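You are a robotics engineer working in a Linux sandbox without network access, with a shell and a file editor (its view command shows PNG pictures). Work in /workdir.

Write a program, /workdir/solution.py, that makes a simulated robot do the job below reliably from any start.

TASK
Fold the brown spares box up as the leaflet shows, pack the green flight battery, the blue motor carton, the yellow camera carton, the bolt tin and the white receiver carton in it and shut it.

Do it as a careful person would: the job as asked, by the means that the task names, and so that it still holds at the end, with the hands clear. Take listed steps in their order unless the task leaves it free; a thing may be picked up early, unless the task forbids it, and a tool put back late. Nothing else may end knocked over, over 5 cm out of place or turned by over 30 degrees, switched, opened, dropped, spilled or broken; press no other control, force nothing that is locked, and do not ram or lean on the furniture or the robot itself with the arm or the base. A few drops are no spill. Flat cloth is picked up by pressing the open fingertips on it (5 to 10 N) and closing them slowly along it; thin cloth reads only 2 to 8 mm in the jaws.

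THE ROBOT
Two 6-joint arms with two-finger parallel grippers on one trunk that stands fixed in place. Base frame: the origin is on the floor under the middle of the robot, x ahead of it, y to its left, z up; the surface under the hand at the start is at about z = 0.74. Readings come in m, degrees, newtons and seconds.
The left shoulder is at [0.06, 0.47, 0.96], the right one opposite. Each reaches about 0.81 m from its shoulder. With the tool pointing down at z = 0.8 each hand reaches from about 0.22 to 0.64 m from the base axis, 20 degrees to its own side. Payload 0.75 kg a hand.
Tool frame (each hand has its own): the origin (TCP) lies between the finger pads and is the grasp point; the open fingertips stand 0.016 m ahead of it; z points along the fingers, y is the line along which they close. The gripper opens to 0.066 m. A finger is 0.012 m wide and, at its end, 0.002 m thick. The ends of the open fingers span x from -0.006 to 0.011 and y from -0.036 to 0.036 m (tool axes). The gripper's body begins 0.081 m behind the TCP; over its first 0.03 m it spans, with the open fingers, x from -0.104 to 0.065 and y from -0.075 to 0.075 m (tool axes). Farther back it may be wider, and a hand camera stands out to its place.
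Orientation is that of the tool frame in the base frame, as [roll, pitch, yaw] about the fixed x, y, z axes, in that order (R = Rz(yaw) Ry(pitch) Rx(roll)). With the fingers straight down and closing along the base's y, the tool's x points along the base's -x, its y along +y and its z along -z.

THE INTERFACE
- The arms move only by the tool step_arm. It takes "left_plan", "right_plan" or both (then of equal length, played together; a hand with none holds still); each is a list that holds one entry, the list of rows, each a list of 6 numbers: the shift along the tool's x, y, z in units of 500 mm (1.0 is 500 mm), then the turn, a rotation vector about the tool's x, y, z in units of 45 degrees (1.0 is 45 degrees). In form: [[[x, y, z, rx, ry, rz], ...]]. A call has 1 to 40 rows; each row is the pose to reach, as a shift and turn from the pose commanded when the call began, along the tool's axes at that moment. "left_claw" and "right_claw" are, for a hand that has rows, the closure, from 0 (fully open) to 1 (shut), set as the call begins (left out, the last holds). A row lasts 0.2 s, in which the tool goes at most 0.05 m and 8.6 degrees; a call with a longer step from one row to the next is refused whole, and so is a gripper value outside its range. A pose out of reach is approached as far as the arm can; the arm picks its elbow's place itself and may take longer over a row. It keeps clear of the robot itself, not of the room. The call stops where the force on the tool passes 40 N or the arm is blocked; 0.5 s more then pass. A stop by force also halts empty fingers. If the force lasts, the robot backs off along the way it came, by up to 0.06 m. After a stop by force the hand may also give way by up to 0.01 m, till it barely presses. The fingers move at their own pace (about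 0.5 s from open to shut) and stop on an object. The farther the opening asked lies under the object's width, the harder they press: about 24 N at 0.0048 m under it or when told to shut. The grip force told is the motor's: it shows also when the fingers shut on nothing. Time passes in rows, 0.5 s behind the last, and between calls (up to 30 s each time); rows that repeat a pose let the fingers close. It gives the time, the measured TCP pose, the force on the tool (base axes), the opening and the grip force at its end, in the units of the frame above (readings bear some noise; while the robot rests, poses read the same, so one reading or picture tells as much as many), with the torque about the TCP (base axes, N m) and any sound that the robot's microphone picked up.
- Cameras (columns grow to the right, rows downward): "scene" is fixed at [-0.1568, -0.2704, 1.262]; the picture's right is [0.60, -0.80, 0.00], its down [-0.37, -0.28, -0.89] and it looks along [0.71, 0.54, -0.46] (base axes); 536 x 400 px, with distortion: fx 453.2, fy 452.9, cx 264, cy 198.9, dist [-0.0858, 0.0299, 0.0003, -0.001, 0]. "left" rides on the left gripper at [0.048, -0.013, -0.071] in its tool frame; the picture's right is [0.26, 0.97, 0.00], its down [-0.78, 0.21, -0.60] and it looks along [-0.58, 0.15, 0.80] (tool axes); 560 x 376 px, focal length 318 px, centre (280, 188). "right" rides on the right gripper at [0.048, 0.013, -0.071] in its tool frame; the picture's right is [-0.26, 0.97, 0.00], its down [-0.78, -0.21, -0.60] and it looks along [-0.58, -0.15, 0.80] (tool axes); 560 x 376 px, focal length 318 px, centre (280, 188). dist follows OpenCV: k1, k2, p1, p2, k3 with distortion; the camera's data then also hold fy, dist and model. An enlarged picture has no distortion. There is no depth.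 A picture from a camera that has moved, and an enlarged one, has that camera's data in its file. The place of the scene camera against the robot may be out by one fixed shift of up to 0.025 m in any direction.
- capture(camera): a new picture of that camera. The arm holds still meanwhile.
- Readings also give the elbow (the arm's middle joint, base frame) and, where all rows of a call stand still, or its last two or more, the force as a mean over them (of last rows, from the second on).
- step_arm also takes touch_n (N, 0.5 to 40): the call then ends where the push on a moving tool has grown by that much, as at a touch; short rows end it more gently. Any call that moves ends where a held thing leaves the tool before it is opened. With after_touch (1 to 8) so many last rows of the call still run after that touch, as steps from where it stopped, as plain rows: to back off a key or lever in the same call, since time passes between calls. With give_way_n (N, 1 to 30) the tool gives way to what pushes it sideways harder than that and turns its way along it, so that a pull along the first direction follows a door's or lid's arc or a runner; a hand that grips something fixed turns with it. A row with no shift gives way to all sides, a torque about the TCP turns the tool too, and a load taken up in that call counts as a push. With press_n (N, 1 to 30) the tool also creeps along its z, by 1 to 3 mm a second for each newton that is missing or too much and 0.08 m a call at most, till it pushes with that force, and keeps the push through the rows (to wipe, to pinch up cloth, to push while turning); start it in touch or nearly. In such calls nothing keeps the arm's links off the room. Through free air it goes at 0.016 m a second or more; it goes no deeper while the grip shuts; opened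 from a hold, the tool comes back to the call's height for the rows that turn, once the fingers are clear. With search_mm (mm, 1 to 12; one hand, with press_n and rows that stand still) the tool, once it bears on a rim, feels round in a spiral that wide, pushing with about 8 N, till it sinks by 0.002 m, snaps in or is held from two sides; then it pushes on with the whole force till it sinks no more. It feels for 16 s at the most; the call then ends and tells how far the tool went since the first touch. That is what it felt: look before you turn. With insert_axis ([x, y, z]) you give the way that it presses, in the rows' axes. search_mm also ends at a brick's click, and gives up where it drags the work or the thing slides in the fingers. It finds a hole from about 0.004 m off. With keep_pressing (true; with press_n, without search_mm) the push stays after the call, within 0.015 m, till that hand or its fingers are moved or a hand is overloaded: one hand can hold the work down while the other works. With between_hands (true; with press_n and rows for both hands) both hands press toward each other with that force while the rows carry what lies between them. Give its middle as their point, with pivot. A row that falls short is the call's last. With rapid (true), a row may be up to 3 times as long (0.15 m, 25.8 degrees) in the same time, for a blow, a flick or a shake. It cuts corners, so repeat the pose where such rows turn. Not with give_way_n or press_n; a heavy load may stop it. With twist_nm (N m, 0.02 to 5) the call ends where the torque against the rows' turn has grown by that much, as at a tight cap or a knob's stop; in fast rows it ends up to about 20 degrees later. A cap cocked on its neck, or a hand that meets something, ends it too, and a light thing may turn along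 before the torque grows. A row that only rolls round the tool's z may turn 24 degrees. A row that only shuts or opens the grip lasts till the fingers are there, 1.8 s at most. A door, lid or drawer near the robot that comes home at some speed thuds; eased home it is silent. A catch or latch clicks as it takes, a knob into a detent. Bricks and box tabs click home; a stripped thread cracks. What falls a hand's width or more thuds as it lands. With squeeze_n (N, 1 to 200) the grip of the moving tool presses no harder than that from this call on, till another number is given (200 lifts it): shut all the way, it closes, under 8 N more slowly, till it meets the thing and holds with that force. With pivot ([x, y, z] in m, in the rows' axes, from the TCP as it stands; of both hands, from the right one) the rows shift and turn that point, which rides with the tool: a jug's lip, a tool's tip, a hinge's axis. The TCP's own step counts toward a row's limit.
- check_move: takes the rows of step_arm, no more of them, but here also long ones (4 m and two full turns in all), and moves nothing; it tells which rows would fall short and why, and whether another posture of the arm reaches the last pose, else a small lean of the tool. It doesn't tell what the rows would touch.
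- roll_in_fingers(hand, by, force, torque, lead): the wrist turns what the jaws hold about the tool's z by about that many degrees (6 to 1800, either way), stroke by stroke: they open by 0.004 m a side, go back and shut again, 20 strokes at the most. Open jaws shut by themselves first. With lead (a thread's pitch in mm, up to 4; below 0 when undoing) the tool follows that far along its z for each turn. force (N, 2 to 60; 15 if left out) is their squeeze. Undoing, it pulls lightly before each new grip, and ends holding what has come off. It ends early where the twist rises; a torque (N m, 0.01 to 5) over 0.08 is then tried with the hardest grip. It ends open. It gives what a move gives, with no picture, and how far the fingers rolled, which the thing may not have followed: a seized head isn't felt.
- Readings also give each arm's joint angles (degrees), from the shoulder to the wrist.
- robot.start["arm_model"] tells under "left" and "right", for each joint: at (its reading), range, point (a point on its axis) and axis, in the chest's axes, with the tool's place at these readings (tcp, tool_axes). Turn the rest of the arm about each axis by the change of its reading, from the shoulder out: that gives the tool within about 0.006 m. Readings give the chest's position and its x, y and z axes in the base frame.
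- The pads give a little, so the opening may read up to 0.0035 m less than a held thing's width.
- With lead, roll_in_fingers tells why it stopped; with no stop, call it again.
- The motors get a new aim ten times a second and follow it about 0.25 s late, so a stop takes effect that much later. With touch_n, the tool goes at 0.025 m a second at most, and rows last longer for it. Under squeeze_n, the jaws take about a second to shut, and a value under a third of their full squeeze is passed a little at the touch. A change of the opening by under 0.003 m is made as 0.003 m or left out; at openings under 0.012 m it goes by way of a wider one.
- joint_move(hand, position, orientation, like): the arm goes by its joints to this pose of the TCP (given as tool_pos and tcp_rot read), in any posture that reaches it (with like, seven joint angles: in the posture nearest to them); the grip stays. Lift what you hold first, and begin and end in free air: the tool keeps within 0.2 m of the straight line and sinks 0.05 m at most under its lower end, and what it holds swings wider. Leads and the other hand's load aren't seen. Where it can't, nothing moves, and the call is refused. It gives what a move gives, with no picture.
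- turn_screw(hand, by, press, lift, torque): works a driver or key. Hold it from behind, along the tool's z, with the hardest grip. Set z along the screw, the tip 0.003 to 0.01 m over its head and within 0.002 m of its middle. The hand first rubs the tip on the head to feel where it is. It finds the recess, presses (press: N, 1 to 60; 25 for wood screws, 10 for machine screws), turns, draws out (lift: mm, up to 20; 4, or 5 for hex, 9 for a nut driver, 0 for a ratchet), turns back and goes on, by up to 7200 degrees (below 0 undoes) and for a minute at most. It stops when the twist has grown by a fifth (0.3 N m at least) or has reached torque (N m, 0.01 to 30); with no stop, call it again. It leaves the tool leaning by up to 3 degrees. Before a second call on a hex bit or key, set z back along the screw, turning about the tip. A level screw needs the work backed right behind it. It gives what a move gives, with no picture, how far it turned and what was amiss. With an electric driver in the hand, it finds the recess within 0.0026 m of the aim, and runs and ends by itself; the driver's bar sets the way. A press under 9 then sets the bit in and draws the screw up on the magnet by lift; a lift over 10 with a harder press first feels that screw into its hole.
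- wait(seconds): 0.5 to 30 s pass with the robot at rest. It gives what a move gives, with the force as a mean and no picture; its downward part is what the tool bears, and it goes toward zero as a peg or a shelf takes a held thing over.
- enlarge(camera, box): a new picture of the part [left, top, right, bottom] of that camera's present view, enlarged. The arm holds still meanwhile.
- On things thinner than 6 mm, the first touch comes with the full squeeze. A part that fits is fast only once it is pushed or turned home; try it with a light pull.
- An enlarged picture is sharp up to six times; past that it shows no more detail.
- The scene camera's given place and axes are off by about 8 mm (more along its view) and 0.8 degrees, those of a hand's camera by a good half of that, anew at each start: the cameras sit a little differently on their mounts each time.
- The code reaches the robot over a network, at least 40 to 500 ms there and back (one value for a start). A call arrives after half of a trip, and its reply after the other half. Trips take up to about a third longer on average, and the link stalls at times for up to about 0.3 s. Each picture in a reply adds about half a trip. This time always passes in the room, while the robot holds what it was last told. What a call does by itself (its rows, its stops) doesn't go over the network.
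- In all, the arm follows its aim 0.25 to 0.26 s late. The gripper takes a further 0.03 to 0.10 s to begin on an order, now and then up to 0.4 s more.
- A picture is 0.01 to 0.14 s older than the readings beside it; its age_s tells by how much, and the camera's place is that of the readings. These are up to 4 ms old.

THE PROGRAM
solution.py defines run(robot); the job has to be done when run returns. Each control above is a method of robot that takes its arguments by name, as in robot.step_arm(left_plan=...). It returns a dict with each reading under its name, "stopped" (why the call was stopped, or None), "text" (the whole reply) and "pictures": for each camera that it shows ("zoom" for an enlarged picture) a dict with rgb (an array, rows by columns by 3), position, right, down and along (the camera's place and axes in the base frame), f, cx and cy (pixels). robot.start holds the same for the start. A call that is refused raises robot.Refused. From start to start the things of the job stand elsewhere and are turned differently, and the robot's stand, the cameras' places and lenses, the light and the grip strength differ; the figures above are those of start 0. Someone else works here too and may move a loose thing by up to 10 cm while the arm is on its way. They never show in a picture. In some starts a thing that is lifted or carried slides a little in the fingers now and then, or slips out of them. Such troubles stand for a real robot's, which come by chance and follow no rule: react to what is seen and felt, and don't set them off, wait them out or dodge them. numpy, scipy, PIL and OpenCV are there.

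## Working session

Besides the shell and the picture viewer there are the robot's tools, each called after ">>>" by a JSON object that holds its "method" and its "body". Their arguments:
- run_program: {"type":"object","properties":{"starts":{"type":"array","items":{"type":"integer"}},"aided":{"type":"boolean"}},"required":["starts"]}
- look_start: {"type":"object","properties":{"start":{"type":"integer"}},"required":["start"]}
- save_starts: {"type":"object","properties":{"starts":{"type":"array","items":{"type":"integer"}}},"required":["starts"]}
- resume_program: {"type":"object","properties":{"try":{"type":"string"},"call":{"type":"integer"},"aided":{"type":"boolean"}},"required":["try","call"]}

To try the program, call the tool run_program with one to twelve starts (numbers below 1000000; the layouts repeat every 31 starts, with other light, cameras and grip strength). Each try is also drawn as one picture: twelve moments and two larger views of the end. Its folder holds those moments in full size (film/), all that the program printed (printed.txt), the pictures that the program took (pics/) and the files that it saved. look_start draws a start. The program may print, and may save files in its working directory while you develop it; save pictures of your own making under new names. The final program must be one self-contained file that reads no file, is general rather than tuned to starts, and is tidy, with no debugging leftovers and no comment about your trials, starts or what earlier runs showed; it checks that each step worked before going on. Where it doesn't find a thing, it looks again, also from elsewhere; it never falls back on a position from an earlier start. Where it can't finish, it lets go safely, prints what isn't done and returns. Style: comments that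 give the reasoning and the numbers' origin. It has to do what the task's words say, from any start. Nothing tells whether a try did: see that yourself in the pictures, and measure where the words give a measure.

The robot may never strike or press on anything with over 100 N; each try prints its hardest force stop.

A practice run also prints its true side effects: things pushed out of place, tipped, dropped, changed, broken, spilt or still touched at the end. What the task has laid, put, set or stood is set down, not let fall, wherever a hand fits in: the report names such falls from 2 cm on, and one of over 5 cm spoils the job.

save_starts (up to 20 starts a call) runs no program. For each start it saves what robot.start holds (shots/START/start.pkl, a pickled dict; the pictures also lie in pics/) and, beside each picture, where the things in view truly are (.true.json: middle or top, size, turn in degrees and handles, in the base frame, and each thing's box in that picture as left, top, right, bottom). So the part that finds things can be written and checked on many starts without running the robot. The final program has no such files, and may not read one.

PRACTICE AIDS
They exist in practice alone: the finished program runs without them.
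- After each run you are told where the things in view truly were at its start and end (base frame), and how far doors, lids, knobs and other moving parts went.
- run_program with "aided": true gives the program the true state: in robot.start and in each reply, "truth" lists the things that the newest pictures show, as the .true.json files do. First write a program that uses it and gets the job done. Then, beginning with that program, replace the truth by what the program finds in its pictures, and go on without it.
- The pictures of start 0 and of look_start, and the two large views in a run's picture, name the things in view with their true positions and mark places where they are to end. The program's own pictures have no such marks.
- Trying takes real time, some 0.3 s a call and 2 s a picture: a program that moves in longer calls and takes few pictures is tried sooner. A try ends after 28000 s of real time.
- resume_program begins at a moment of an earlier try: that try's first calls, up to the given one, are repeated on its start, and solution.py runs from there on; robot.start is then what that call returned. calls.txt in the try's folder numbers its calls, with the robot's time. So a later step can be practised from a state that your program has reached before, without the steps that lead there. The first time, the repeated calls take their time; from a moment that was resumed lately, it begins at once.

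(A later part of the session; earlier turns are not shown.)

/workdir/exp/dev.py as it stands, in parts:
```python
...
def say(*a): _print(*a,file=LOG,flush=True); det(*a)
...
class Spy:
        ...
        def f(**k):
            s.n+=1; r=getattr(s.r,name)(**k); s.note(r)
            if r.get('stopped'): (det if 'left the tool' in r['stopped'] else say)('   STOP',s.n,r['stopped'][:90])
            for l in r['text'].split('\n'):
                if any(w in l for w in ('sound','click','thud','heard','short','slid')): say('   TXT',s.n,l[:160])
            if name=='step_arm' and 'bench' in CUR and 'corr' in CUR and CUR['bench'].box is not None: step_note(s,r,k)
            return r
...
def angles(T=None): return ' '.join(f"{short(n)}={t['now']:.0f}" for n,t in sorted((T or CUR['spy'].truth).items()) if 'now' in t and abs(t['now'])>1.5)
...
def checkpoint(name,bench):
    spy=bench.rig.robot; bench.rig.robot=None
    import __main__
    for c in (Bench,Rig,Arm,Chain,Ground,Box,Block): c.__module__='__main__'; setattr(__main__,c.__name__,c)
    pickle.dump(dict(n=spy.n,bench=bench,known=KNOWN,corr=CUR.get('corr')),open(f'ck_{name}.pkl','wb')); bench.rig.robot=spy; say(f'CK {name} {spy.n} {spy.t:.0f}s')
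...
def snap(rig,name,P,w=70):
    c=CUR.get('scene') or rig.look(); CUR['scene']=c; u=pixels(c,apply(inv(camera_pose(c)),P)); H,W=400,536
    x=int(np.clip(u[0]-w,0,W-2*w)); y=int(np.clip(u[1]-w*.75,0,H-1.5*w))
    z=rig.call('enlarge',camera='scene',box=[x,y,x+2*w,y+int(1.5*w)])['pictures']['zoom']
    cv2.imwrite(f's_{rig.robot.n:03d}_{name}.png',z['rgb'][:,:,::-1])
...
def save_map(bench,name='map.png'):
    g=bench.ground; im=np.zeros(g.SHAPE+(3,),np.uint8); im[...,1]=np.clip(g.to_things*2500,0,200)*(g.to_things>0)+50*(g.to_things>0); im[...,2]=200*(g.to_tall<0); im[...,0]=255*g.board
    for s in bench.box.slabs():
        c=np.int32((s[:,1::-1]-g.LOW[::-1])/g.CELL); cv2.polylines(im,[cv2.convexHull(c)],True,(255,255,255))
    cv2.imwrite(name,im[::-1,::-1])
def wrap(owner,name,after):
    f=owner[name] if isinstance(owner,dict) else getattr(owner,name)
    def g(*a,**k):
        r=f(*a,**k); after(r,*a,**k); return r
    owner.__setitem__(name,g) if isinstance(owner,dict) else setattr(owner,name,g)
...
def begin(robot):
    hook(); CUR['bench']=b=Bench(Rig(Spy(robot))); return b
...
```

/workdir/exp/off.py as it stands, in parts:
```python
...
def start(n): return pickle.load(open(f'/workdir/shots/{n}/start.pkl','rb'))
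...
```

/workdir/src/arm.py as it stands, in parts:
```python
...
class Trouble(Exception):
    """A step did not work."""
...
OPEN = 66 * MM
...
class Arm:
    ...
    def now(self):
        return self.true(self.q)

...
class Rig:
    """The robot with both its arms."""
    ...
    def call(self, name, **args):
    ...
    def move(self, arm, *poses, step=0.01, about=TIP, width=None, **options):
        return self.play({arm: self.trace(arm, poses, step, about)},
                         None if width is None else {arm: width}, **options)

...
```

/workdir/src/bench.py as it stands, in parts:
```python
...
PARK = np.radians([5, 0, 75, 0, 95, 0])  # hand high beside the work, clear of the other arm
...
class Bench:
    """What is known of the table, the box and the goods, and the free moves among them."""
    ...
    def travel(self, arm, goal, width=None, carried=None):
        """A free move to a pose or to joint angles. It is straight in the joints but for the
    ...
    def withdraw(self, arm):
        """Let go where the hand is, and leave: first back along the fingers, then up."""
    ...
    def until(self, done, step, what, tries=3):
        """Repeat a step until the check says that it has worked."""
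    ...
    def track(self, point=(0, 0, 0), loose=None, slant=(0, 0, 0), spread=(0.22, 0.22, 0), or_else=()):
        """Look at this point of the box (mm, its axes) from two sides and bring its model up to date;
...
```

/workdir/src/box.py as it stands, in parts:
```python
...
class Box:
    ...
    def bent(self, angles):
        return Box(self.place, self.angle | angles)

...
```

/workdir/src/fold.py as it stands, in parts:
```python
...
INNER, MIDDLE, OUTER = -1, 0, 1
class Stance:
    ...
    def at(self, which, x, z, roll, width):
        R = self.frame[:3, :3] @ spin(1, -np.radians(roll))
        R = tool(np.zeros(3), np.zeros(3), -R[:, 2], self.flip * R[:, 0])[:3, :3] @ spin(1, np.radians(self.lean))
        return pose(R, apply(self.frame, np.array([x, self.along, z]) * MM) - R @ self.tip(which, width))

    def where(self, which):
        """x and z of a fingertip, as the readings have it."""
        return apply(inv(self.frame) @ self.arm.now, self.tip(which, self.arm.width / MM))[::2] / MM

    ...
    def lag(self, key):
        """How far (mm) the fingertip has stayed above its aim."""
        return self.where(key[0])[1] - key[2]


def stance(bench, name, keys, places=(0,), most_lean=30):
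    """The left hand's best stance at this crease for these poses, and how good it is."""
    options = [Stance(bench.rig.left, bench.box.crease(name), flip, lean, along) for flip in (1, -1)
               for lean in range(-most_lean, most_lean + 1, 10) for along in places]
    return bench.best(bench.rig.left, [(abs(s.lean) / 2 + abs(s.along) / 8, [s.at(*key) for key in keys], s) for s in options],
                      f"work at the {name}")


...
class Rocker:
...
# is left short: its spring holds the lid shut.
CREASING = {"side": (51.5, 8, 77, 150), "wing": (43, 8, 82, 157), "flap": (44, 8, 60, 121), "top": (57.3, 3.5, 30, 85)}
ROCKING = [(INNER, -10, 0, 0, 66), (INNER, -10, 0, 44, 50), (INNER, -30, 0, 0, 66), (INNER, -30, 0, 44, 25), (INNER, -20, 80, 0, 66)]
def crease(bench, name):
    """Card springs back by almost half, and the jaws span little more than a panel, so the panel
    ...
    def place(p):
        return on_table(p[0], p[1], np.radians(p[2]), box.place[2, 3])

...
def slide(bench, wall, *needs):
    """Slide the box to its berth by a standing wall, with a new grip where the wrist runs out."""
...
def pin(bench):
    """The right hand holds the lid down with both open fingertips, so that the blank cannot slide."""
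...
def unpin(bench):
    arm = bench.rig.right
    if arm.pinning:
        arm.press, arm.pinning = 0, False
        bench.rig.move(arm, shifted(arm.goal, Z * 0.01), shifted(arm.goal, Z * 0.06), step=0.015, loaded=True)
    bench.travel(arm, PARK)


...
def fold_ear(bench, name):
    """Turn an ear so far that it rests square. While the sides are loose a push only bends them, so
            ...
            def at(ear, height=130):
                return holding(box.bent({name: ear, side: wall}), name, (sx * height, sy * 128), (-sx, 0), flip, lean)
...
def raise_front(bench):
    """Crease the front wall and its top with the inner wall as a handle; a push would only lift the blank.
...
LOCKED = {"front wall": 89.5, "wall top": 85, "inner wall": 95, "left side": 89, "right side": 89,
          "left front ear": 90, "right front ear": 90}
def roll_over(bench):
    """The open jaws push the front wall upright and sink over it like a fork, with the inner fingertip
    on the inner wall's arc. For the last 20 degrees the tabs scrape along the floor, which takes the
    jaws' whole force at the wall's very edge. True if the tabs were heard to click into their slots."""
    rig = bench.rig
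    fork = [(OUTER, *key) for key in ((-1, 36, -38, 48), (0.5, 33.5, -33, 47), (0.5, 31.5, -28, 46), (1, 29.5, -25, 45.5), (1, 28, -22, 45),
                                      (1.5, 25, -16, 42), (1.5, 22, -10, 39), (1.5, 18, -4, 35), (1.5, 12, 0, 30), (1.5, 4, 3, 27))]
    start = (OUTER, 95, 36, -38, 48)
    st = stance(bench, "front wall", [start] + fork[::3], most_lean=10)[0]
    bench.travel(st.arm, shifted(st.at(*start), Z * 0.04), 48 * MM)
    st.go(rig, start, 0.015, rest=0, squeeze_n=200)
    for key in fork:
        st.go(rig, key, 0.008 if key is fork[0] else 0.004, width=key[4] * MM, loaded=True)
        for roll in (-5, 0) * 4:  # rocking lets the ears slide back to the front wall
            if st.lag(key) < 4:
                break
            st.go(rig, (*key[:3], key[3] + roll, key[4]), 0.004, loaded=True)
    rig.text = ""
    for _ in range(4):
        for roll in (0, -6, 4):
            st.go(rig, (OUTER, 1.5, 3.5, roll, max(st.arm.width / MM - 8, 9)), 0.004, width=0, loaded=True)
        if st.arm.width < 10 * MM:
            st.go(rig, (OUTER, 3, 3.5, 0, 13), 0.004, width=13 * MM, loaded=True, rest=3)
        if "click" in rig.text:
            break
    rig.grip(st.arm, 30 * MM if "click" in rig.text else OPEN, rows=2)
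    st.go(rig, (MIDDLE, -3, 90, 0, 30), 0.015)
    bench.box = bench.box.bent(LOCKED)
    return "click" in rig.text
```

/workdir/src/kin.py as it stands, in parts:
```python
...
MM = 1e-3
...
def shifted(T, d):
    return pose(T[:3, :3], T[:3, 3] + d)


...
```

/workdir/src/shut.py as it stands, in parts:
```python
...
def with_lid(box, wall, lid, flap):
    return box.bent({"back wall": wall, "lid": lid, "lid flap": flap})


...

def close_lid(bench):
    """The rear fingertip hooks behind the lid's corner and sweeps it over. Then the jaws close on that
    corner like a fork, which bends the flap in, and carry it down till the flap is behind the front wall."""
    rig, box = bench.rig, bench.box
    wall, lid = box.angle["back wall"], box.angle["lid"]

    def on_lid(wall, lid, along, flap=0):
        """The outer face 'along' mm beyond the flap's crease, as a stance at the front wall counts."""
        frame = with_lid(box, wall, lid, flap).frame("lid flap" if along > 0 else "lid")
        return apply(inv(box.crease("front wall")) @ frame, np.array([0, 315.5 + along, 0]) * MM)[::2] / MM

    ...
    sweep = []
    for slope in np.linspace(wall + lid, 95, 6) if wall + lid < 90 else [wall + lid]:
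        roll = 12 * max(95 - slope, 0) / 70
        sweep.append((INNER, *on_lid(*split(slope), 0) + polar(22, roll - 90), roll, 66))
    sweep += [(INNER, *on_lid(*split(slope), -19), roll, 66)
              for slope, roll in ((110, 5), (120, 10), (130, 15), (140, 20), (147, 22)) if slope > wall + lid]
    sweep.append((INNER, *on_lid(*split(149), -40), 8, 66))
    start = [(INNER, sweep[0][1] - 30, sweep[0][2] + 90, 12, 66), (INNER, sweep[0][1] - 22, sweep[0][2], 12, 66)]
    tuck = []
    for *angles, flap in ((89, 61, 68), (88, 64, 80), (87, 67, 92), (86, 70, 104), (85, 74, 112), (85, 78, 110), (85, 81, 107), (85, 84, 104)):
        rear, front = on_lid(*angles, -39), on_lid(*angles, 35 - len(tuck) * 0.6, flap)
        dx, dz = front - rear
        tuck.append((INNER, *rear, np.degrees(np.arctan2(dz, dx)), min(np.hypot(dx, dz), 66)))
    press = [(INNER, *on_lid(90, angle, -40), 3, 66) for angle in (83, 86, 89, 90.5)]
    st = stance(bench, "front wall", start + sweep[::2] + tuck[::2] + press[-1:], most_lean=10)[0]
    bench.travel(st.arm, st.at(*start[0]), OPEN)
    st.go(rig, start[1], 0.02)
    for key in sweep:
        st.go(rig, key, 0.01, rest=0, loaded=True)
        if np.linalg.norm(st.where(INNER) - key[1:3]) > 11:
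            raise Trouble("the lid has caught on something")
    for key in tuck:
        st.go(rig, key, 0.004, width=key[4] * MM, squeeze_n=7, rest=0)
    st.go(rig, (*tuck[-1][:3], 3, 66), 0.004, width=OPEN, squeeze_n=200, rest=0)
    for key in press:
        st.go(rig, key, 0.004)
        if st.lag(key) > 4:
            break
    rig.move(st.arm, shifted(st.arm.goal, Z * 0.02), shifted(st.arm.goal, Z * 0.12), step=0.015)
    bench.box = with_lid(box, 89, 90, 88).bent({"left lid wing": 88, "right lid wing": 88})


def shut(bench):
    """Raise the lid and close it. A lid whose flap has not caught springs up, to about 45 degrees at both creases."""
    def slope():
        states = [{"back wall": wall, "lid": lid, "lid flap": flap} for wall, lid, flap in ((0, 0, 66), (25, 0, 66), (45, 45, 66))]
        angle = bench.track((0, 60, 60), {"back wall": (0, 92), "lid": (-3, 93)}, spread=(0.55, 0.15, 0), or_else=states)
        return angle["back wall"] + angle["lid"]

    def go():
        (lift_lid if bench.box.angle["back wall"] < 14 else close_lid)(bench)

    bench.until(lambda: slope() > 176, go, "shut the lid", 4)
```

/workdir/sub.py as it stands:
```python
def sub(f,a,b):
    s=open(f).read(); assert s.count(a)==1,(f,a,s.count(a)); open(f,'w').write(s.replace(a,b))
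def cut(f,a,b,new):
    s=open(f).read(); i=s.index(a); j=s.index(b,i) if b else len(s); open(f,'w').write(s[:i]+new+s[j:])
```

```bash
cd /workdir && python3 - <<'E'
from sub import *
cut('src/shut.py','    tuck = []\n','def shut(bench):','''    tuck = []
    for slope, flap, behind, before in TUCK:
        rear, front = on_lid(90, slope - 90, -behind), on_lid(90, slope - 90, before, flap)
        dx, dz = front - rear
        tuck.append((INNER, *rear, np.degrees(np.arctan2(dz, dx)), min(np.hypot(dx, dz), 66)))
    press = [(INNER, *on_lid(90, angle, -40), 3, 66) for angle in (85, 88, 90.5)]
    st = stance(bench, "front wall", start + sweep[::2] + tuck[::2] + press[-1:], most_lean=10)[0]
    if wall + lid > 168:  # the flap is in, and a push is all that is left
        bench.travel(st.arm, shifted(st.at(*press[0]), Z * 0.04), OPEN)
    else:
        bench.travel(st.arm, st.at(*start[0]), OPEN)
        st.go(rig, start[1], 0.02)
        for key in sweep + tuck:
            st.go(rig, key, 0.004 if key in tuck else 0.01, width=key[4] * MM, squeeze_n=14, rest=0, loaded=True)
            if np.linalg.norm(st.where(INNER) - key[1:3]) > 11:
                raise Trouble("the lid has caught on something")
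    for key in press:
        st.go(rig, key, 0.004, width=OPEN, squeeze_n=200)
        if st.lag(key) > 4:
            break
    rig.move(st.arm, shifted(st.arm.goal, Z * 0.02), shifted(st.arm.goal, Z * 0.12), step=0.015)
    bench.box = with_lid(box, 89, 90, 88).bent({"left lid wing": 88, "right lid wing": 88})


''')
sub('src/shut.py','def close_lid(bench):','''# The lid's slope, the flap's angle, and how far behind and before their crease the fingertips lie (mm).
# The flap's edge passes the front wall at a slope of 165, bent by 96 or more. The box slides away from
# the push, so the jaws go on closing there: an edge that has landed on the wall is then pushed off it.
TUCK = ((150, 70, 39, 35), (153, 82, 39, 35), (156, 94, 39, 34), (159, 104, 40, 34), (162, 109, 40, 33), (165, 115, 38, 33),
        (167, 120, 36, 31), (169, 120, 35, 27), (172, 114, 35, 19), (175, 104, 37, 9))


def close_lid(bench):''')
sub('src/shut.py','"shut the lid", 4)','"shut the lid", 7)')
sub('src/fold.py','"wing": (43, 8, 82, 157), "flap": (44, 8, 60, 121)','"wing": (43, 8, 81, 160), "flap": (44, 8, 57, 117)')
sub('src/fold.py','''    bench.box = bench.box.bent(LOCKED)
    return "click" in rig.text''','''    return "click" in rig.text


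def lock_front(bench):
    """Raise the front wall and roll its inner wall over. It is locked if the tabs have clicked and
    the wall, which would spring back to about 50 degrees, stands upright by itself."""
    clicked = False

    def look():
        states = [{"front wall": 50, "wall top": 70, "inner wall": 30}, LOCKED]
        return bench.track((0, -70, 0), {"front wall": (0, 100), "wall top": (20, 110)}, or_else=() if clicked else states)["front wall"]

    def go():
        nonlocal clicked
        pin(bench)
        if bench.box.angle["front wall"] < 28:
            raise_front(bench)
            bench.track((0, -70, 0), {"front wall": (0, 100), "wall top": (30, 110)})
        clicked |= roll_over(bench)
        bench.box = bench.box.bent(LOCKED)

    bench.until(lambda: look() > 80 and clicked, go, "lock the front wall", 5)
    bench.box = bench.box.bent(LOCKED)''')
E
cat > src/main.py <<'E'
from shut import *
# ---------------------------------------------------------------- the job

def fold_sides(bench):
    """The side that the hand reaches better comes first; it is then the handle to bring the other within reach."""
    def rating(name):
        try:
            return stance(bench, name, ROCKING, (0, 25, -25))[1]
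        except Trouble:
            return -np.inf

    first, second = sorted(("left side", "right side"), key=rating, reverse=True)
    crease(bench, first)
    slide(bench, first, 0.33, [(-70, -235), (0, -235), (70, -235), (-165, 0), (165, 0)], second)
    crease(bench, second)


def fold_front(bench):
    for name in ("left front ear", "right front ear"):
        fold_ear(bench, name)
    crease(bench, "wall top")
    lock_front(bench)


def fold_back(bench):
    for name in ("left back ear", "right back ear"):
        fold_ear(bench, name)
    unpin(bench)


def fold_lid(bench):
    """Wings and flap can be creased only while the lid lies flat on the table."""
    for name in ("right lid wing", "left lid wing", "lid flap"):
        slide(bench, "front wall", 0.42, [(-60, -140), (60, -140), (-155, 245), (155, 245), (0, 385)], name)
        crease(bench, name)


STEPS = (("find the box and the goods", survey), ("fold the sides up", fold_sides), ("fold and lock the front wall", fold_front),
         ("turn the back ears in", fold_back), ("fold the lid's wings and flap", fold_lid), ("pack the goods", pack),
         ("shut the box", shut))


def leave(bench):
    """Both hands let go and go back to where they are clear of everything."""
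    for arm in bench.rig.arms:
        try:
            if arm.now[2, 3] < bench.ground.height + 0.14:
                bench.withdraw(arm)
            if bench.box:
                bench.travel(arm, PARK)
        except Trouble as trouble:
            print(f"the {arm.side} hand stays where it is: {trouble}")


def run(robot):
    bench = Bench(Rig(robot))
    for i, (_, step) in enumerate(STEPS):
        try:
            step(bench)
        except Trouble as trouble:
            print(f"Gave up: {trouble}. Not done: {'; '.join(what for what, _ in STEPS[i:])}.")
            break
    else:
        print("The box is folded, packed and shut.")
    leave(bench)
E
echo "src/kin.py src/lens.py src/arm.py src/see.py src/box.py src/track.py src/goods.py src/bench.py src/survey.py src/fold.py src/pack.py src/shut.py src/main.py" > parts.new; cat parts.txt; mv parts.new parts.txt
sed -i '1s/.*/from main import */' exp/dev.py
cat > exp/full.py <<'E'
from dev import *
def play_steps(bench,first=0,last=99):
    G=globals(); f=G['close_lid']
    def g(bench):
        checkpoint('l%d'%bench.rig.robot.n,bench); CUR['high']=.4; f(bench); say(angles())
    G['close_lid']=g
    wrap(G,'roll_over',lambda r,b: say('rolled',r,angles()))
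    for nm in ('raise_front','lock_front'):
        def h(bench,f=G[nm],nm=nm): checkpoint(nm[:1]+'f%d'%bench.rig.robot.n,bench); f(bench)
        G[nm]=h
    try:
        for i,(what,step) in list(enumerate(STEPS))[first:last]:
            step(bench); say(angles()); checkpoint(str(i+1),bench)
            if i==0: save_map(bench)
        say('DONE')
    except Trouble as t: say('GAVE UP',t)
    leave(bench); bench.rig.call('wait',seconds=10); snap(bench.rig,'end',bench.box.place[:3,3]+[0,0,.04]); say(angles())
@guarded
def run(robot): play_steps(begin(robot))
E
./b exp/full.py && python3 -m pyflakes solution.py 2>/dev/null | head; grep -n "LOCKED" src/*.py
```

```text
src/kin.py src/lens.py src/arm.py src/see.py src/box.py src/track.py src/goods.py src/bench.py src/survey.py src/fold.py src/pack.py src/shut.py
src/fold.py:441:LOCKED = {"front wall": 89.5, "wall top": 85, "inner wall": 95, "left side": 89, "right side": 89,
src/fold.py:481:        states = [{"front wall": 50, "wall top": 70, "inner wall": 30}, LOCKED]
src/fold.py:491:        bench.box = bench.box.bent(LOCKED)
src/fold.py:494:    bench.box = bench.box.bent(LOCKED)
```

>>> {"method": "run_program", "body": {"starts": [20,26,7], "aided": true}}

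```text
start 20: the program ran to its end; ended at 259 s after 118 calls; force stops 0; side effects: spares box is still touched; picture: runs/088_start20/film.png
truly, at the start (base frame, m): brown spares box middle [0.528, 0.352, 0.741], turned 155.0 degrees; green flight battery middle [0.488, -0.131, 0.76], turned -94.0 degrees; brown spares box inside top [0.527, 0.351, 0.743], turned 155.0 degrees; blue motor carton middle [0.36, -0.104, 0.759], turned -93.0 degrees; yellow camera carton middle [0.42, -0.162, 0.759], turned -102.0 degrees; bolt tin middle [0.544, -0.185, 0.756], turned -97.0 degrees; white receiver carton middle [0.595, -0.126, 0.756], turned -103.0 degrees; brown spares box right lid wing middle [0.329, 0.188, 0.741], turned to 0.0 degrees (shut 90.0, open 0.0); brown spares box lid middle [0.432, 0.144, 0.741], turned to 0.0 degrees (shut 90.0, open 0.0); brown spares box lid flap middle [0.387, 0.046, 0.741], turned to 0.0 degrees (shut 90.0, open 0.0); brown spares box right back ear middle [0.368, 0.297, 0.741], turned to 0.0 degrees (shut 90.0, open 0.0); brown spares box back wall middle [0.479, 0.246, 0.741], turned to -0.0 degrees (shut 90.0, open 0.0); brown spares box left lid wing middle [0.532, 0.094, 0.741], turned to 0.0 degrees (shut 90.0, open 0.0); picking board middle [0.472, -0.142, 0.743], turned -97.0 degrees; video goggles middle [0.414, -0.34, 0.766], turned -90.0 degrees; brown spares box left back ear middle [0.59, 0.195, 0.741], turned to 0.0 degrees (shut 90.0, open 0.0)
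truly, at the end (base frame, m): brown spares box middle [0.433, 0.513, 1.212], turned -74.0 degrees; green flight battery middle [0.488, -0.131, 0.76], turned -94.0 degrees; brown spares box inside top [0.435, 0.512, 1.213], turned -74.0 degrees; blue motor carton middle [0.36, -0.104, 0.759], turned -93.0 degrees; yellow camera carton middle [0.42, -0.162, 0.759], turned -102.0 degrees; bolt tin middle [0.544, -0.185, 0.756], turned -97.0 degrees; white receiver carton middle [0.595, -0.126, 0.756], turned -103.0 degrees; brown spares box right side middle [0.447, 0.45, 1.112], turned to 32.1 degrees (shut 90.0, open 0.0); brown spares box right back ear middle [0.562, 0.444, 1.131], turned to 0.1 degrees (shut 90.0, open 0.0); brown spares box right front ear middle [0.331, 0.456, 1.093], turned to 0.1 degrees (shut 90.0, open 0.0); brown spares box back wall middle [0.549, 0.508, 1.231], turned to -1.4 degrees (shut 90.0, open 0.0); brown spares box front wall middle [0.318, 0.519, 1.192], turned to 0.2 degrees (shut 90.0, open 0.0); brown spares box wall top middle [0.289, 0.52, 1.188], turned to -0.0 degrees (shut 90.0, open 0.0); brown spares box inner wall middle [0.261, 0.522, 1.183], turned to -0.0 degrees (shut 90.0, open 0.0); brown spares box right lid wing middle [0.677, 0.457, 1.148], turned to 0.1 degrees (shut 90.0, open 0.0); brown spares box lid middle [0.659, 0.505, 1.248], turned to -0.5 degrees (shut 90.0, open 0.0)
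truly, parts that move: brown spares box right lid wing turns from 90 (shut) to 0 (open) degrees: 0 at the start, 0 to 0.1 on the way, 0.1 at the end; brown spares box lid turns from 90 (shut) to 0 (open) degrees: 0 at the start, -0.5 to 0 on the way, -0.5 at the end; brown spares box lid flap turns from 90 (shut) to 0 (open) degrees: 0 at the start, 0 to 0 on the way, 0 at the end; brown spares box right back ear turns from 90 (shut) to 0 (open) degrees: 0 at the start, 0 to 0.1 on the way, 0.1 at the end; brown spares box back wall turns from 90 (shut) to 0 (open) degrees: -0 at the start, -2.9 to 7.9 on the way, -1.4 at the end; brown spares box left lid wing turns from 90 (shut) to 0 (open) degrees: 0 at the start, 0 to 0 on the way, 0 at the end; brown spares box left back ear turns from 90 (shut) to 0 (open) degrees: 0 at the start, 0 to 0 on the way, 0 at the end; brown spares box right side turns from 90 (shut) to 0 (open) degrees: 0 at the start, -0.1 to 61 on the way, 32.1 at the end

start 26: the program ran to its end; ended at 1881 s after 981 calls; force stops 0; side effects: none; picture: runs/088_start26/film.png
truly, at the start (base frame, m): brown spares box middle [0.469, 0.143, 0.741], turned 178.0 degrees; green flight battery middle [0.482, -0.302, 0.76], turned -91.0 degrees; brown spares box inside top [0.469, 0.141, 0.743], turned 178.0 degrees; blue motor carton middle [0.353, -0.281, 0.759], turned -90.0 degrees; yellow camera carton middle [0.415, -0.336, 0.759], turned -99.0 degrees; bolt tin middle [0.541, -0.352, 0.756], turned -94.0 degrees; white receiver carton middle [0.589, -0.291, 0.756], turned -100.0 degrees; picking board middle [0.467, -0.313, 0.743], turned -94.0 degrees; brown spares box right back ear middle [0.344, 0.03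, 0.741], turned to 0.0 degrees (shut 90.0, open 0.0); purple antenna middle [0.539, -0.46, 0.773], turned -90.0 degrees; video goggles middle [0.414, -0.49, 0.766], turned -90.0 degrees; brown spares box lid flap middle [0.458, -0.194, 0.741], turned to 0.0 degrees (shut 90.0, open 0.0); brown spares box right lid wing middle [0.35, -0.086, 0.741], turned to 0.0 degrees (shut 90.0, open 0.0); brown spares box back wall middle [0.465, 0.025, 0.741], turned to -0.0 degrees (shut 90.0, open 0.0); brown spares box right side middle [0.347, 0.147, 0.741], turned to 0.0 degrees (shut 90.0, open 0.0); brown spares box lid middle [0.462, -0.086, 0.741], turned to 0.0 degrees (shut 90.0, open 0.0)
truly, at the end (base frame, m): brown spares box middle [0.399, 0.324, 0.741], turned 174.0 degrees; green flight battery middle [0.372, 0.376, 0.757], turned 173.0 degrees; brown spares box inside top [0.399, 0.322, 0.743], turned 174.0 degrees; blue motor carton middle [0.453, 0.355, 0.756], turned 173.0 degrees; yellow camera carton middle [0.393, 0.292, 0.756], turned -97.0 degrees; bolt tin middle [0.343, 0.309, 0.753], turned 19.0 degrees; white receiver carton middle [0.451, 0.284, 0.753], turned 174.0 degrees; brown spares box wall top middle [0.409, 0.412, 0.793], turned to 82.2 degrees (shut 90.0, open 0.0); purple antenna middle [0.539, -0.46, 0.773], turned -90.0 degrees; brown spares box inner wall middle [0.409, 0.408, 0.768], turned to 96.9 degrees (shut 90.0, open 0.0); brown spares box front wall middle [0.409, 0.415, 0.767], turned to 89.5 degrees (shut 90.0, open 0.0); purple antenna middle [0.539, -0.52, 0.773], turned -90.0 degrees; video goggles middle [0.414, -0.49, 0.766], turned -90.0 degrees; brown spares box right front ear middle [0.342, 0.419, 0.768], turned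 to 89.6 degrees (shut 90.0, open 0.0); brown spares box left side middle [0.496, 0.313, 0.767], turned to 88.8 degrees (shut 90.0, open 0.0); folded orange t-shirt middle [0.447, 0.594, 0.771], turned -91.0 degrees
truly, parts that move: brown spares box right back ear turns from 90 (shut) to 0 (open) degrees: 0 at the start, -20 to 153.1 on the way, 81.4 at the end; brown spares box lid flap turns from 90 (shut) to 0 (open) degrees: 0 at the start, -0.1 to 122.9 on the way, 64.8 at the end; brown spares box right lid wing turns from 90 (shut) to 0 (open) degrees: 0 at the start, -0.1 to 155.4 on the way, 84.5 at the end; brown spares box back wall turns from 90 (shut) to 0 (open) degrees: -0 at the start, -0.2 to 15.9 on the way, 7.7 at the end; brown spares box right side turns from 90 (shut) to 0 (open) degrees: 0 at the start, -0.1 to 146.2 on the way, 88.8 at the end; brown spares box lid turns from 90 (shut) to 0 (open) degrees: 0 at the start, -1 to 37.7 on the way, 29.3 at the end; brown spares box left lid wing turns from 90 (shut) to 0 (open) degrees: 0 at the start, -0.1 to 148 on the way, 80.5 at the end; brown spares box inner wall turns from 90 (shut) to 0 (open) degrees: -0 at the start, -0 to 105.8 on the way, 96.9 at the end

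start 7: the program ran to its end; ended at 1953 s after 937 calls; force stops 0; side effects: none; picture: runs/088_start7/film.png
truly, at the start (base frame, m): brown spares box middle [0.414, 0.15, 0.741], turned -22.0 degrees; green flight battery middle [0.473, -0.217, 0.76], turned -81.0 degrees; brown spares box inside top [0.415, 0.152, 0.743], turned -22.0 degrees; blue motor carton middle [0.342, -0.219, 0.759], turned -80.0 degrees; yellow camera carton middle [0.413, -0.262, 0.759], turned -89.0 degrees; bolt tin middle [0.539, -0.257, 0.756], turned -84.0 degrees; white receiver carton middle [0.577, -0.189, 0.756], turned -90.0 degrees; brown spares box front wall middle [0.37, 0.041, 0.741], turned to -0.0 degrees (shut 90.0, open 0.0); brown spares box wall top middle [0.359, 0.015, 0.741], turned to -0.0 degrees (shut 90.0, open 0.0); brown spares box left front ear middle [0.257, 0.088, 0.741], turned to -0.0 degrees (shut 90.0, open 0.0); brown spares box inner wall middle [0.348, -0.012, 0.741], turned to -0.0 degrees (shut 90.0, open 0.0); brown spares box left side middle [0.301, 0.196, 0.741], turned to 0.0 degrees (shut 90.0, open 0.0); purple antenna middle [0.539, -0.41, 0.773], turned -90.0 degrees; picking board middle [0.46, -0.231, 0.743], turned -84.0 degrees; brown spares box right front ear middle [0.483, -0.005, 0.741], turned to -0.0 degrees (shut 90.0, open 0.0); video goggles middle [0.414, -0.44, 0.766], turned -90.0 degrees
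truly, at the end (base frame, m): brown spares box middle [0.422, 0.385, 0.741], turned 177.0 degrees; brown spares box wall top middle [0.426, 0.473, 0.793], turned to 85.5 degrees (shut 90.0, open 0.0); brown spares box lid middle [0.421, 0.378, 0.793], turned to 92.0 degrees (shut 90.0, open 0.0); purple antenna middle [0.539, -0.41, 0.773], turned -90.0 degrees; purple antenna middle [0.539, -0.47, 0.773], turned -90.0 degrees; brown spares box inner wall middle [0.426, 0.469, 0.768], turned to 93.7 degrees (shut 90.0, open 0.0); brown spares box front wall middle [0.427, 0.477, 0.767], turned to 89.5 degrees (shut 90.0, open 0.0); brown spares box left lid wing middle [0.514, 0.376, 0.773], turned to 87.8 degrees (shut 90.0, open 0.0); video goggles middle [0.414, -0.44, 0.766], turned -90.0 degrees; brown spares box left side middle [0.519, 0.38, 0.767], turned to 89.2 degrees (shut 90.0, open 0.0); brown spares box right lid wing middle [0.329, 0.386, 0.773], turned to 87.8 degrees (shut 90.0, open 0.0); brown spares box right side middle [0.325, 0.39, 0.767], turned to 89.2 degrees (shut 90.0, open 0.0); brown spares box back wall middle [0.417, 0.292, 0.767], turned to 87.5 degrees (shut 90.0, open 0.0); antenna holder middle [0.539, -0.44, 0.749], turned -90.0 degrees; brown spares box right back ear middle [0.349, 0.3, 0.767], turned to 89.5 degrees (shut 90.0, open 0.0); folded orange t-shirt middle [0.444, 0.64, 0.771], turned -88.0 degrees
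truly, parts that move: brown spares box front wall turns from 90 (shut) to 0 (open) degrees: -0 at the start, -0.4 to 91.8 on the way, 89.5 at the end; brown spares box wall top turns from 90 (shut) to 0 (open) degrees: -0 at the start, -0 to 126.8 on the way, 85.5 at the end; brown spares box left front ear turns from 90 (shut) to 0 (open) degrees: -0 at the start, -19.7 to 131.7 on the way, 89.6 at the end; brown spares box inner wall turns from 90 (shut) to 0 (open) degrees: -0 at the start, -1.2 to 108.3 on the way, 93.7 at the end; brown spares box left side turns from 90 (shut) to 0 (open) degrees: 0 at the start, -0.1 to 146.2 on the way, 89.2 at the end; brown spares box right front ear turns from 90 (shut) to 0 (open) degrees: -0 at the start, -28.6 to 131.1 on the way, 89.6 at the end; brown spares box left lid wing turns from 90 (shut) to 0 (open) degrees: 0 at the start, -0.1 to 150.3 on the way, 87.8 at the end; brown spares box lid turns from 90 (shut) to 0 (open) degrees: 0 at the start, -0.8 to 92 on the way, 92 at the end
```

```bash
cd /workdir; W=140 ./lg 088 20 | tail -32; echo; W=140 ./lg 088 26 | grep -v -E "spot|hover" | tail -120
```

```text
cal [7, 7] 0.49 [0.9 4. 0.5]
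 37 90s spot green 0.88 e [-3.3 -3.6 0. ] 1 @[ 488. -131. 760.]
 37 90s spot green 0.77 e [-3.3 -4.6 0. ] 1 @[ 488. -131. 760.]
 37 90s spot green 0.67 e [-1.3 6.4 0. ] 1 @[ 488. -131. 760.]
 39 94s spot blue 0.97 e [-3. -1.5 0. ] 0 @[ 360. -104. 759.]
 41 97s spot yellow 0.96 e [-3.6 -1. 0. ] 0 @[ 420. -162. 759.]
 43 100s spot white 0.54 e [-204.2 -150.6 -6. ] 19 @[ 595. -126. 756.]
 43 100s spot white 0.54 e [-204.2 -146.6 -6. ] 19 @[ 595. -126. 756.]
 43 100s spot white 0.56 e [-200.2 -147.6 -6. ] 16 @[ 595. -126. 756.]
 47 108s spot bolt 0.89 e [-4.8 -4.1 0. ] 7 @[ 544. -185. 756.]
 49 111s spot white 0.96 e [-3.2 -2.6 0. ] 1 @[ 595. -126. 756.]

CK 1 50 116s
 best work at the right side -5 -1 0 0
 54 123s fit 0.98 e 0,1,-0.1 @528,355,155
 best work at the right side -5 -1 0 0
 75 159s fit 1.00 e 0,-0,-0.7 @534,355,156 RS 18/20
 best work at the right side -6 -1 0 0
GAVE UP the box is not to be seen as expected
RS=32

cal [7, 7] 0.63 [ 6.2 -2.2 0.5]

CK 1 54 122s
 best work at the right side -14 1 0 -25
 58 129s fit 0.99 e -1,1,0.0 @476,139,178
 best work at the right side -14 1 0 -25
 79 159s fit 0.96 e -2,1,-0.1 @478,139,178 RS 20/22
 best work at the right side -15 1 0 -25
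 93 183s fit 0.99 e -1,1,-0.1 @477,138,178 RS 36/36
 best work at the right side -15 1 0 -25
 112 212s fit 0.98 e -0,1,-0.6 @483,136,177 RS 67/66
 best work at the right side -7 1 20 0
 129 241s fit 0.80*6 e 1,-0,0.0 @482,138,178 RS 84/82
 139 264s fit 0.87 e 0,0,0.3 @420,231,178 RS 82/82
 143 271s fit 0.95 e 1,1,0.4 @420,231,178
 best work at the left side -1 1 0 -25
 164 305s fit 0.89 e 2,1,0.4 @419,229,178 LS 15/21
 best work at the left side -1 1 0 -25
 178 326s fit 0.94 e 2,2,0.5 @418,229,178 LS 32/35
 best work at the left side -1 1 0 -25
 198 358s fit 1.03 e 2,2,-0.3 @416,228,178 LS 72/71
 215 385s fit 1.05 e -0,2,-0.4 @416,231,178 LS 85/84
LBE=-8 LFE=-8 LS=84 RBE=-6 RFE=-6 RS=82
CK 2 215 385s
 224 401s fit 0.97 e -0,0,-0.3 @417,233,178 LS 84/84 LFE -8/-8?
 235 428s fit 1.02 e -0,2,-0.4 @417,232,178 LS 84/84? LFE 79/80
 239 433s fit 0.71*6 e -1,3,-0.6 @418,231,178 RS 81/81 RFE -7/-6
 250 471s fit 0.99 e 0,2,0.4 @418,232,178 RS 83/82 RFE 79/80
 254 477s fit 0.99 e 1,1,0.4 @417,233,178
 276 511s fit 1.08 e 0,2,0.5 @417,232,178 WT -1/1?
 297 541s fit 1.02 e 0,2,0.5 @417,232,178 WT 11/4?
 311 562s fit 0.96 e 0,3,0.5 @417,231,178 WT 20/11?
 325 584s fit 0.96 e -0,3,0.3 @419,230,178 WT 25/13?
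 339 607s fit 0.94 e 0,2,0.3 @419,231,178 WT 31/18?
CK lf339 339 607s
CK rf339 339 607s
 best take the inner wall 1
 358 644s fit 1.22 e 1,1,0.2 @419,232,178 FW 40/40? WT 72/56?
 TXT 388 heard: click, click
rolled True FW=90 IW=98 LFE=90 LS=89 RFE=90 WT=81
 398 708s fit 1.38 e -1,-1,0.3 @421,233,178 FW 91/90? WT 91/81
IW=98 RFE=90 RS=89 WT=81
CK 3 398 708s
 402 713s fit 0.96 e -0,1,0.2 @420,232,178 LS 89/89 LBE -7/-8
 best turn the left back ear 0
 409 735s fit 1.00 e -0,1,0.1 @420,231,178 LS 89/89 LBE 86/86
 413 741s fit 0.97 e -2,1,-0.2 @421,231,177 RS 89/89 RBE -6/-6
 420 765s fit 0.97 e -1,1,-0.1 @421,231,178 RS 89/89? RBE 83/82?
FW=90 IW=98 LBE=86 LFE=90 LS=89 RBE=82 RS=89 WT=81
CK 4 423 772s
 433 794s fit 0.93 e -1,1,-0.4 @419,329,178
 437 800s fit 0.89 e -2,0,-0.5 @420,330,178
 best work at the right lid wing -10 1 0 -25
 458 830s fit 0.93 e -1,2,-0.4 @421,327,178 RLW 17/23
 best work at the right lid wing -10 1 0 -25
 473 853s fit 0.96 e -1,1,-0.4 @423,324,178 RLW 42/44
 best work at the right lid wing -11 1 0 -25
 490 880s fit 0.95 e -2,1,-0.3 @425,323,178 RLW 68/69
 best work at the right lid wing -2 1 0 -25
 505 904s fit 0.98 e 0,1,-0.1 @425,321,179 RLW 80/80
 best work at the right lid wing -2 1 10 -25
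 520 929s fit 0.97 e -1,-0,0.4 @424,320,179 RLW 81/81
 best work at the right lid wing -2 1 10 -25
 535 953s fit 0.98 e -0,1,-0.3 @426,319,179 RLW 85/85
 545 976s fit 0.93 e -1,2,-0.4 @401,338,170
 549 983s fit 1.04 e -1,0,-0.3 @402,340,170
 best work at the left lid wing -3 1 0 25
 570 1015s fit 0.93 e 0,1,-0.3 @398,339,170 LLW 16/22
 best work at the left lid wing -3 1 0 25
 584 1038s fit 0.92 e 1,1,-0.2 @397,339,170 LLW 40/43
 best work at the left lid wing -2 1 0 25
 601 1065s fit 0.97 e 2,1,-0.4 @398,338,170 LLW 69/69
 616 1090s fit 1.00 e 1,2,0.4 @395,338,170 LLW 77/76
 631 1116s fit 0.93 e 0,1,0.6 @393,339,170 LLW 83/81
 641 1139s fit 0.87 e -1,2,-0.2 @411,339,173
 645 1146s fit 0.98 e -2,1,-0.3 @412,340,173
 best work at the lid flap -1 -1 0 -25
 666 1174s fit 0.98 e -1,-0,-0.4 @411,344,173 LF 18/22
 best work at the lid flap 0 -1 0 -25
 680 1198s fit 0.99 e -1,0,-0.6 @411,344,173 LF 41/42
 best work at the lid flap 0 -1 0 -25
 696 1225s fit 0.97 e -1,1,0.3 @411,344,173 LF 63/64
LBE=85 LLW=81 LS=89 LF=64 RBE=82 RLW=85 RS=89
CK 5 696 1225s
 713 1263s carried motor False in box [ 3. 372. 13.] yaw 7
 732 1299s carried motor True in box [-50. -30. 16.] yaw 0
 736 1307s fit 1.00 e -1,1,0.4 @410,343,173
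 754 1349s carried camera False in box [ 3. 372. 13.] yaw 7
 770 1382s carried camera True in box [ 2. 36. 16.] yaw 0
 774 1389s fit 1.09 e 0,3,0.5 @409,341,173
 793 1426s carried flight False in box [ -1. 395. 14.] yaw 7
 813 1474s carried flight True in box [ 33. -34. 17.] yaw 0
 817 1479s fit 1.04 e 1,2,0.6 @409,343,173
 835 1515s carried tin False in box [ -0. 398. 10.] yaw 3
 853 1548s carried tin True in box [55. 31. 13.] yaw 27
 857 1554s fit 0.99 e -0,1,0.5 @410,343,173
 875 1594s carried receiver False in box [ 3. 374. 10.] yaw 7
 893 1629s carried receiver True in box [-57. 38. 13.] yaw 2
 897 1636s fit 0.96 e -1,1,0.5 @411,343,173
FW=90 IW=97 LBE=85 LFE=90 LS=89 RBE=82 RS=89 WT=82
CK 6 899 1639s
 910 1670s fit 0.99*4 e -0,2,-0.4 @407,340,173 BW 7/7 L 24/25?
 921 1702s fit 0.98*4 e -0,2,-0.4 @407,337,173 BW 7/7 L 26/26
 932 1734s fit 1.00*4 e -1,2,-0.6 @407,334,173 BW 8/8 L 28/28
 943 1766s fit 0.98*4 e -0,2,-0.7 @408,333,173 BW 7/8 L 28/28
 954 1798s fit 0.96*4 e 0,2,0.1 @407,328,173 BW 8/8 L 30/30
 965 1829s fit 0.95*4 e -1,2,-0.0 @407,325,173 BW 7/8 L 29/29
 976 1860s fit 0.98*4 e -0,2,-0.6 @406,320,173 BW 7/8 L 29/29
GAVE UP could not shut the lid
FW=90 IW=97 LS=89 RFE=90 WT=82
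```

View /workdir/runs/088_start7/film.png

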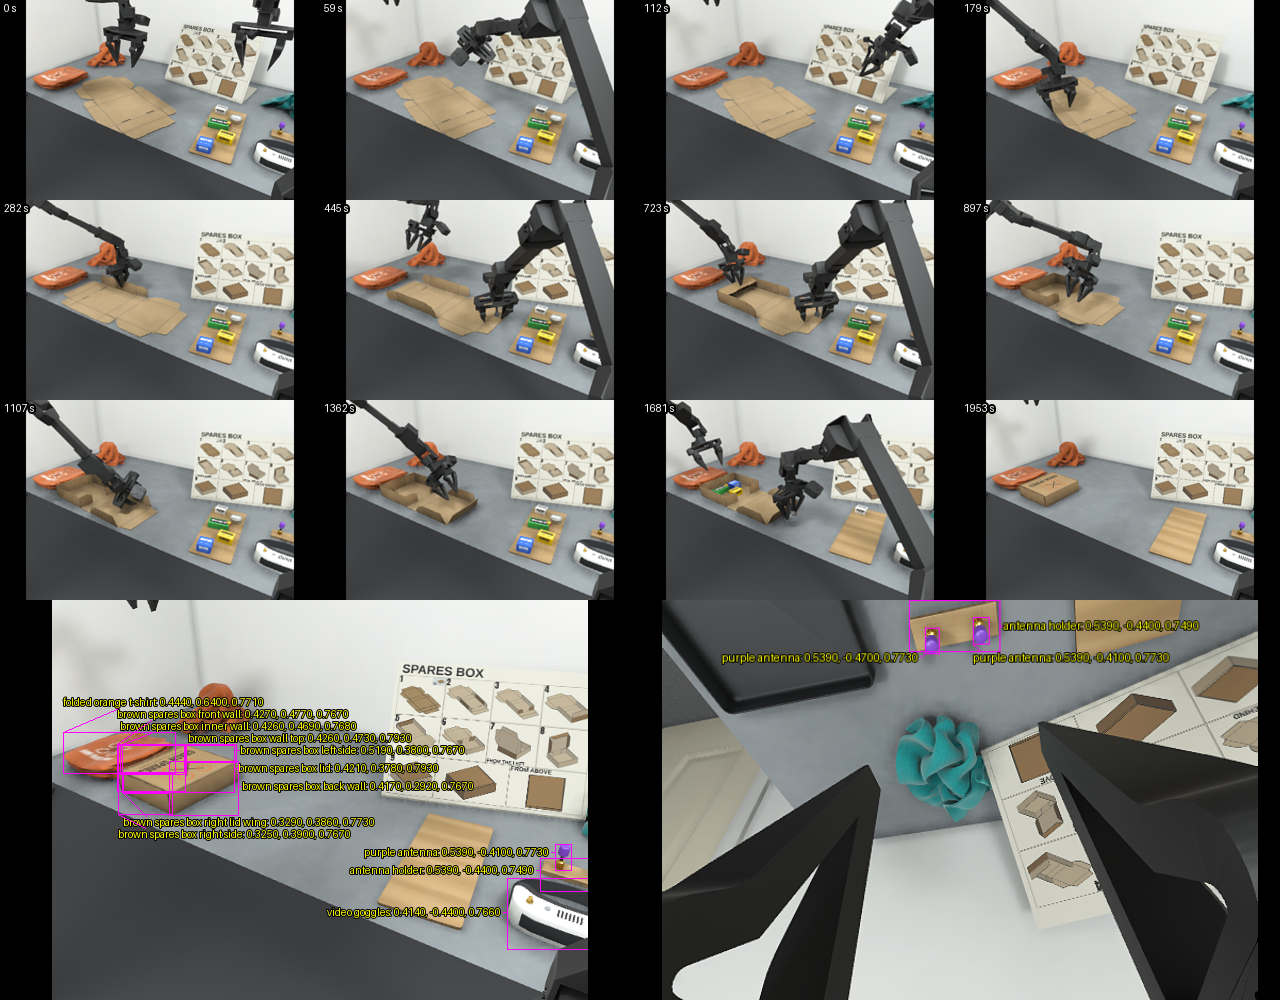

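```bash
cd /workdir && ls -l --time-style=full-iso runs/088_start*/ck_* runs/088_start*/film.png runs/088_start*/solution.py | awk '{print $7,$9}' | cut -c1-8,19-; W=200 ./dt 088 20 | tail -50 | cut -c1-200
```

```text
11:56:52 runs/088_start20/ck_1.pkl
00:00:00 runs/088_start20/film.png
11:55:00 runs/088_start20/solution.py
11:56:59 runs/088_start26/ck_1.pkl
12:01:41 runs/088_start26/ck_2.pkl
12:09:11 runs/088_start26/ck_3.pkl
12:11:11 runs/088_start26/ck_4.pkl
12:23:03 runs/088_start26/ck_5.pkl
12:31:06 runs/088_start26/ck_6.pkl
12:06:47 runs/088_start26/ck_lf339.pkl
12:06:47 runs/088_start26/ck_rf339.pkl
00:00:00 runs/088_start26/film.png
11:55:00 runs/088_start26/solution.py
11:57:05 runs/088_start7/ck_1.pkl
12:02:26 runs/088_start7/ck_2.pkl
12:09:30 runs/088_start7/ck_3.pkl
12:11:29 runs/088_start7/ck_4.pkl
12:24:25 runs/088_start7/ck_5.pkl
12:34:13 runs/088_start7/ck_6.pkl
12:36:38 runs/088_start7/ck_7.pkl
12:35:09 runs/088_start7/ck_l900.pkl
12:06:49 runs/088_start7/ck_lf319.pkl
12:06:49 runs/088_start7/ck_rf319.pkl
00:00:00 runs/088_start7/film.png
11:55:00 runs/088_start7/solution.py
 37 90s spot green 0.77 e [-3.3 -4.6 0.] 1 @[488. -131. 760.]
 37 90s spot green 0.67 e [-1.3 6.4 0.] 1 @[488. -131. 760.]
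 37 90s spot blue 0.93 e [-3. -2.5 0.] 0 @[360. -104. 759.]
 39 94s spot blue 0.97 e [-3. -1.5 0.] 0 @[360. -104. 759.]
 39 94s spot yellow 0.96 e [-2.6 -2. 0.] 0 @[420. -162. 759.]
 41 97s spot yellow 0.96 e [-3.6 -1. 0.] 0 @[420. -162. 759.]
 41 97s spot bolt 0.00 
 41 97s spot white 0.73 e [-204.2 -155.6 -6.] -29 @[595. -126. 756.]
 43 100s spot white 0.54 e [-204.2 -150.6 -6.] 19 @[595. -126. 756.]
 43 100s spot white 0.54 e [-204.2 -146.6 -6.] 19 @[595. -126. 756.]
 43 100s spot white 0.56 e [-200.2 -147.6 -6.] 16 @[595. -126. 756.]
 45 106s spot bolt 0.93 e [-3.8 -3.1 0.] 7 @[544. -185. 756.]
 47 108s spot bolt 0.89 e [-4.8 -4.1 0.] 7 @[544. -185. 756.]
 47 108s spot white 0.95 e [-3.2 -3.6 0.] 1 @[595. -126. 756.]
 49 111s spot white 0.96 e [-3.2 -2.6 0.] 1 @[595. -126. 756.]
CK 1 50 116s
 best work at the right side -5 -1 0 0
 54 123s fit 0.98 e 0,1,-0.1 @528,355,155
 best work at the right side -5 -1 0 0
 55 130s l swing<travel [87.7 0.4 42.1] [153.8 0.4 42.1] w=66.1 g=0 F=[-8. -3. -4.] | @528,352,1,155
 56 132s l __init__ [89.9 0.9 8.4] [156. 0.7 8.8] w=66.1 g=0 F=[-1. 0. 5.] | @528,352,1,155
 57 134s l bear<__init__ [62.4 1.2 7.1] [128.4 0.9 2.7] w=66.1 g=0 F=[10. 2. 11.] | @528,352,1,155
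 58 135s l bear<__init__ [62.4 1.4 7.1] [128.4 1. 2.7] w=66.1 g=0 F=[10. 1. 17.] | @529,352,1,155
 59 136s l go [62. 1.5 8.6] [128.1 1.4 8.6] w=66.1 g=0 F=[8. 1. 3.] | @529,352,2,155
 60 137s l go [87.9 2.2 8.8] [154. 1.9 8.6] w=66.1 g=0 F=[-8. -1. -5.] | @529,352,2,155
 61 138s l bear<__init__ [87.1 1.5 3.] [152.5 1.4 5.2] w=65.5 g=0 F=[9. 2. 7.] | @529,352,1,155
 62 139s l bear<__init__ [86.8 1.3 2.9] [152. 1.3 5.] w=65.2 g=0 F=[6. 2. 16.] | @529,352,1,155
 63 140s l bear<__init__ [88.5 1.9 2.9] [154.5 1.6 -0.1] w=66.1 g=0 F=[-5. -0. 14.] | @529,352,1,155
 64 141s l bear<__init__ [89.1 1.9 2.8] [154.6 1.5 -0.2] w=65.5 g=0 F=[-2. -1. 28.] | @529,352,1,155
 65 142s l to<peel [90.9 1.6 2.6] [146.1 1.3 -0.] w=55.2 g=9 F=[16. 1. 23.] | @528,352,1,155
 66 144s l to<peel [90.8 0.6 2.7] [145.7 -0.3 3.9] w=54.9 g=10 F=[15. 2. 22.] | RS=4 @530,352,1,156
 67 146s l to<peel [90.9 0.9 2.9] [141.7 0.1 21.3] w=54.0 g=10 F=[17. 1. 23.] | RS=25 @531,352,1,156
 68 148s l to<peel [90.4 0.7 3.5] [129.1 0.1 38.3] w=52.1 g=8 F=[17. 2. 24.] | RS=49 @531,352,1,156
 69 149s l to<leave [90.4 1. 4.2] [130.9 0.2 40.3] w=54.3 g=0 F=[-14. -1. 2.] | RS=20 @531,352,1,156
 70 150s l to<leave [91. 1.1 3.9] [139.9 0.2 47.5] w=65.5 g=0 F=[-16. -1. 1.] | RS=20 @533,351,1,156
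 71 152s l leave [75.9 1.4 62.6] [125.1 0.4 106.7] w=66.1 g=0 F=[1. -1. -5.] | RS=20 @533,351,1,156
 75 159s fit 1.00 e 0,-0,-0.7 @534,355,156 RS 18/20
 best work at the right side -6 -1 0 0
 76 162s l swing<travel [85.2 -0.9 56.8] [151.3 -1.8 56.7] w=66.1 g=0 F=[-9. -2. -4.] | RS=20 @533,351,1,156
 77 164s l __init__ [85.4 -0.7 23.5] [151.5 -1.2 23.6] w=66.1 g=0 F=[-3. -0. 5.] | RS=20 @533,351,1,156
 78 165s l bear<__init__ [86.3 -0.8 2.9] [151.5 -1.3 3.1] w=65.2 g=0 F=[8. 1. 11.] | RS=20 @533,351,1,156
 79 166s l bear<__init__ [85.8 -1. 2.7] [151. -1.5 2.7] w=65.2 g=0 F=[6. -1. 26.] | RS=20 @533,351,1,156
 80 167s l to<bend [86.3 -1.2 2.4] [142.9 -1.7 2.4] w=56.6 g=6 F=[14. 2. 21.] | RS=20 @533,351,1,156
 81 170s l to<bend [85.6 -1.2 3.] [135.6 -1.6 22.8] w=53.8 g=0 F=[14. 1. 22.] | RS=46 @533,351,1,156
 82 172s l to<bend [95.2 -1.5 3.4] [128.8 -1.8 35.9] w=46.8 g=0 F=[16. 2. 21.] | RS=61 @541,347,1,156
 83 173s l to<leave [95.3 -1.3 3.7] [129.1 -1.6 36.8] w=47.3 g=0 F=[13. 1. 11.] | RS=60 @541,347,1,156
 84 174s l to<leave [94.3 -1.4 3.1] [135.5 -1.8 43.5] w=57.7 g=0 F=[-15. -1. 1.] | RS=32 @541,347,2,156
 85 175s l leave [94. -1.1 60.1] [135.7 -1.5 101.1] w=58.5 g=0 F=[-1. 0. -7.] | BW=-3 RS=32 @556,341,70,156
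GAVE UP the box is not to be seen as expected
RS=32
```

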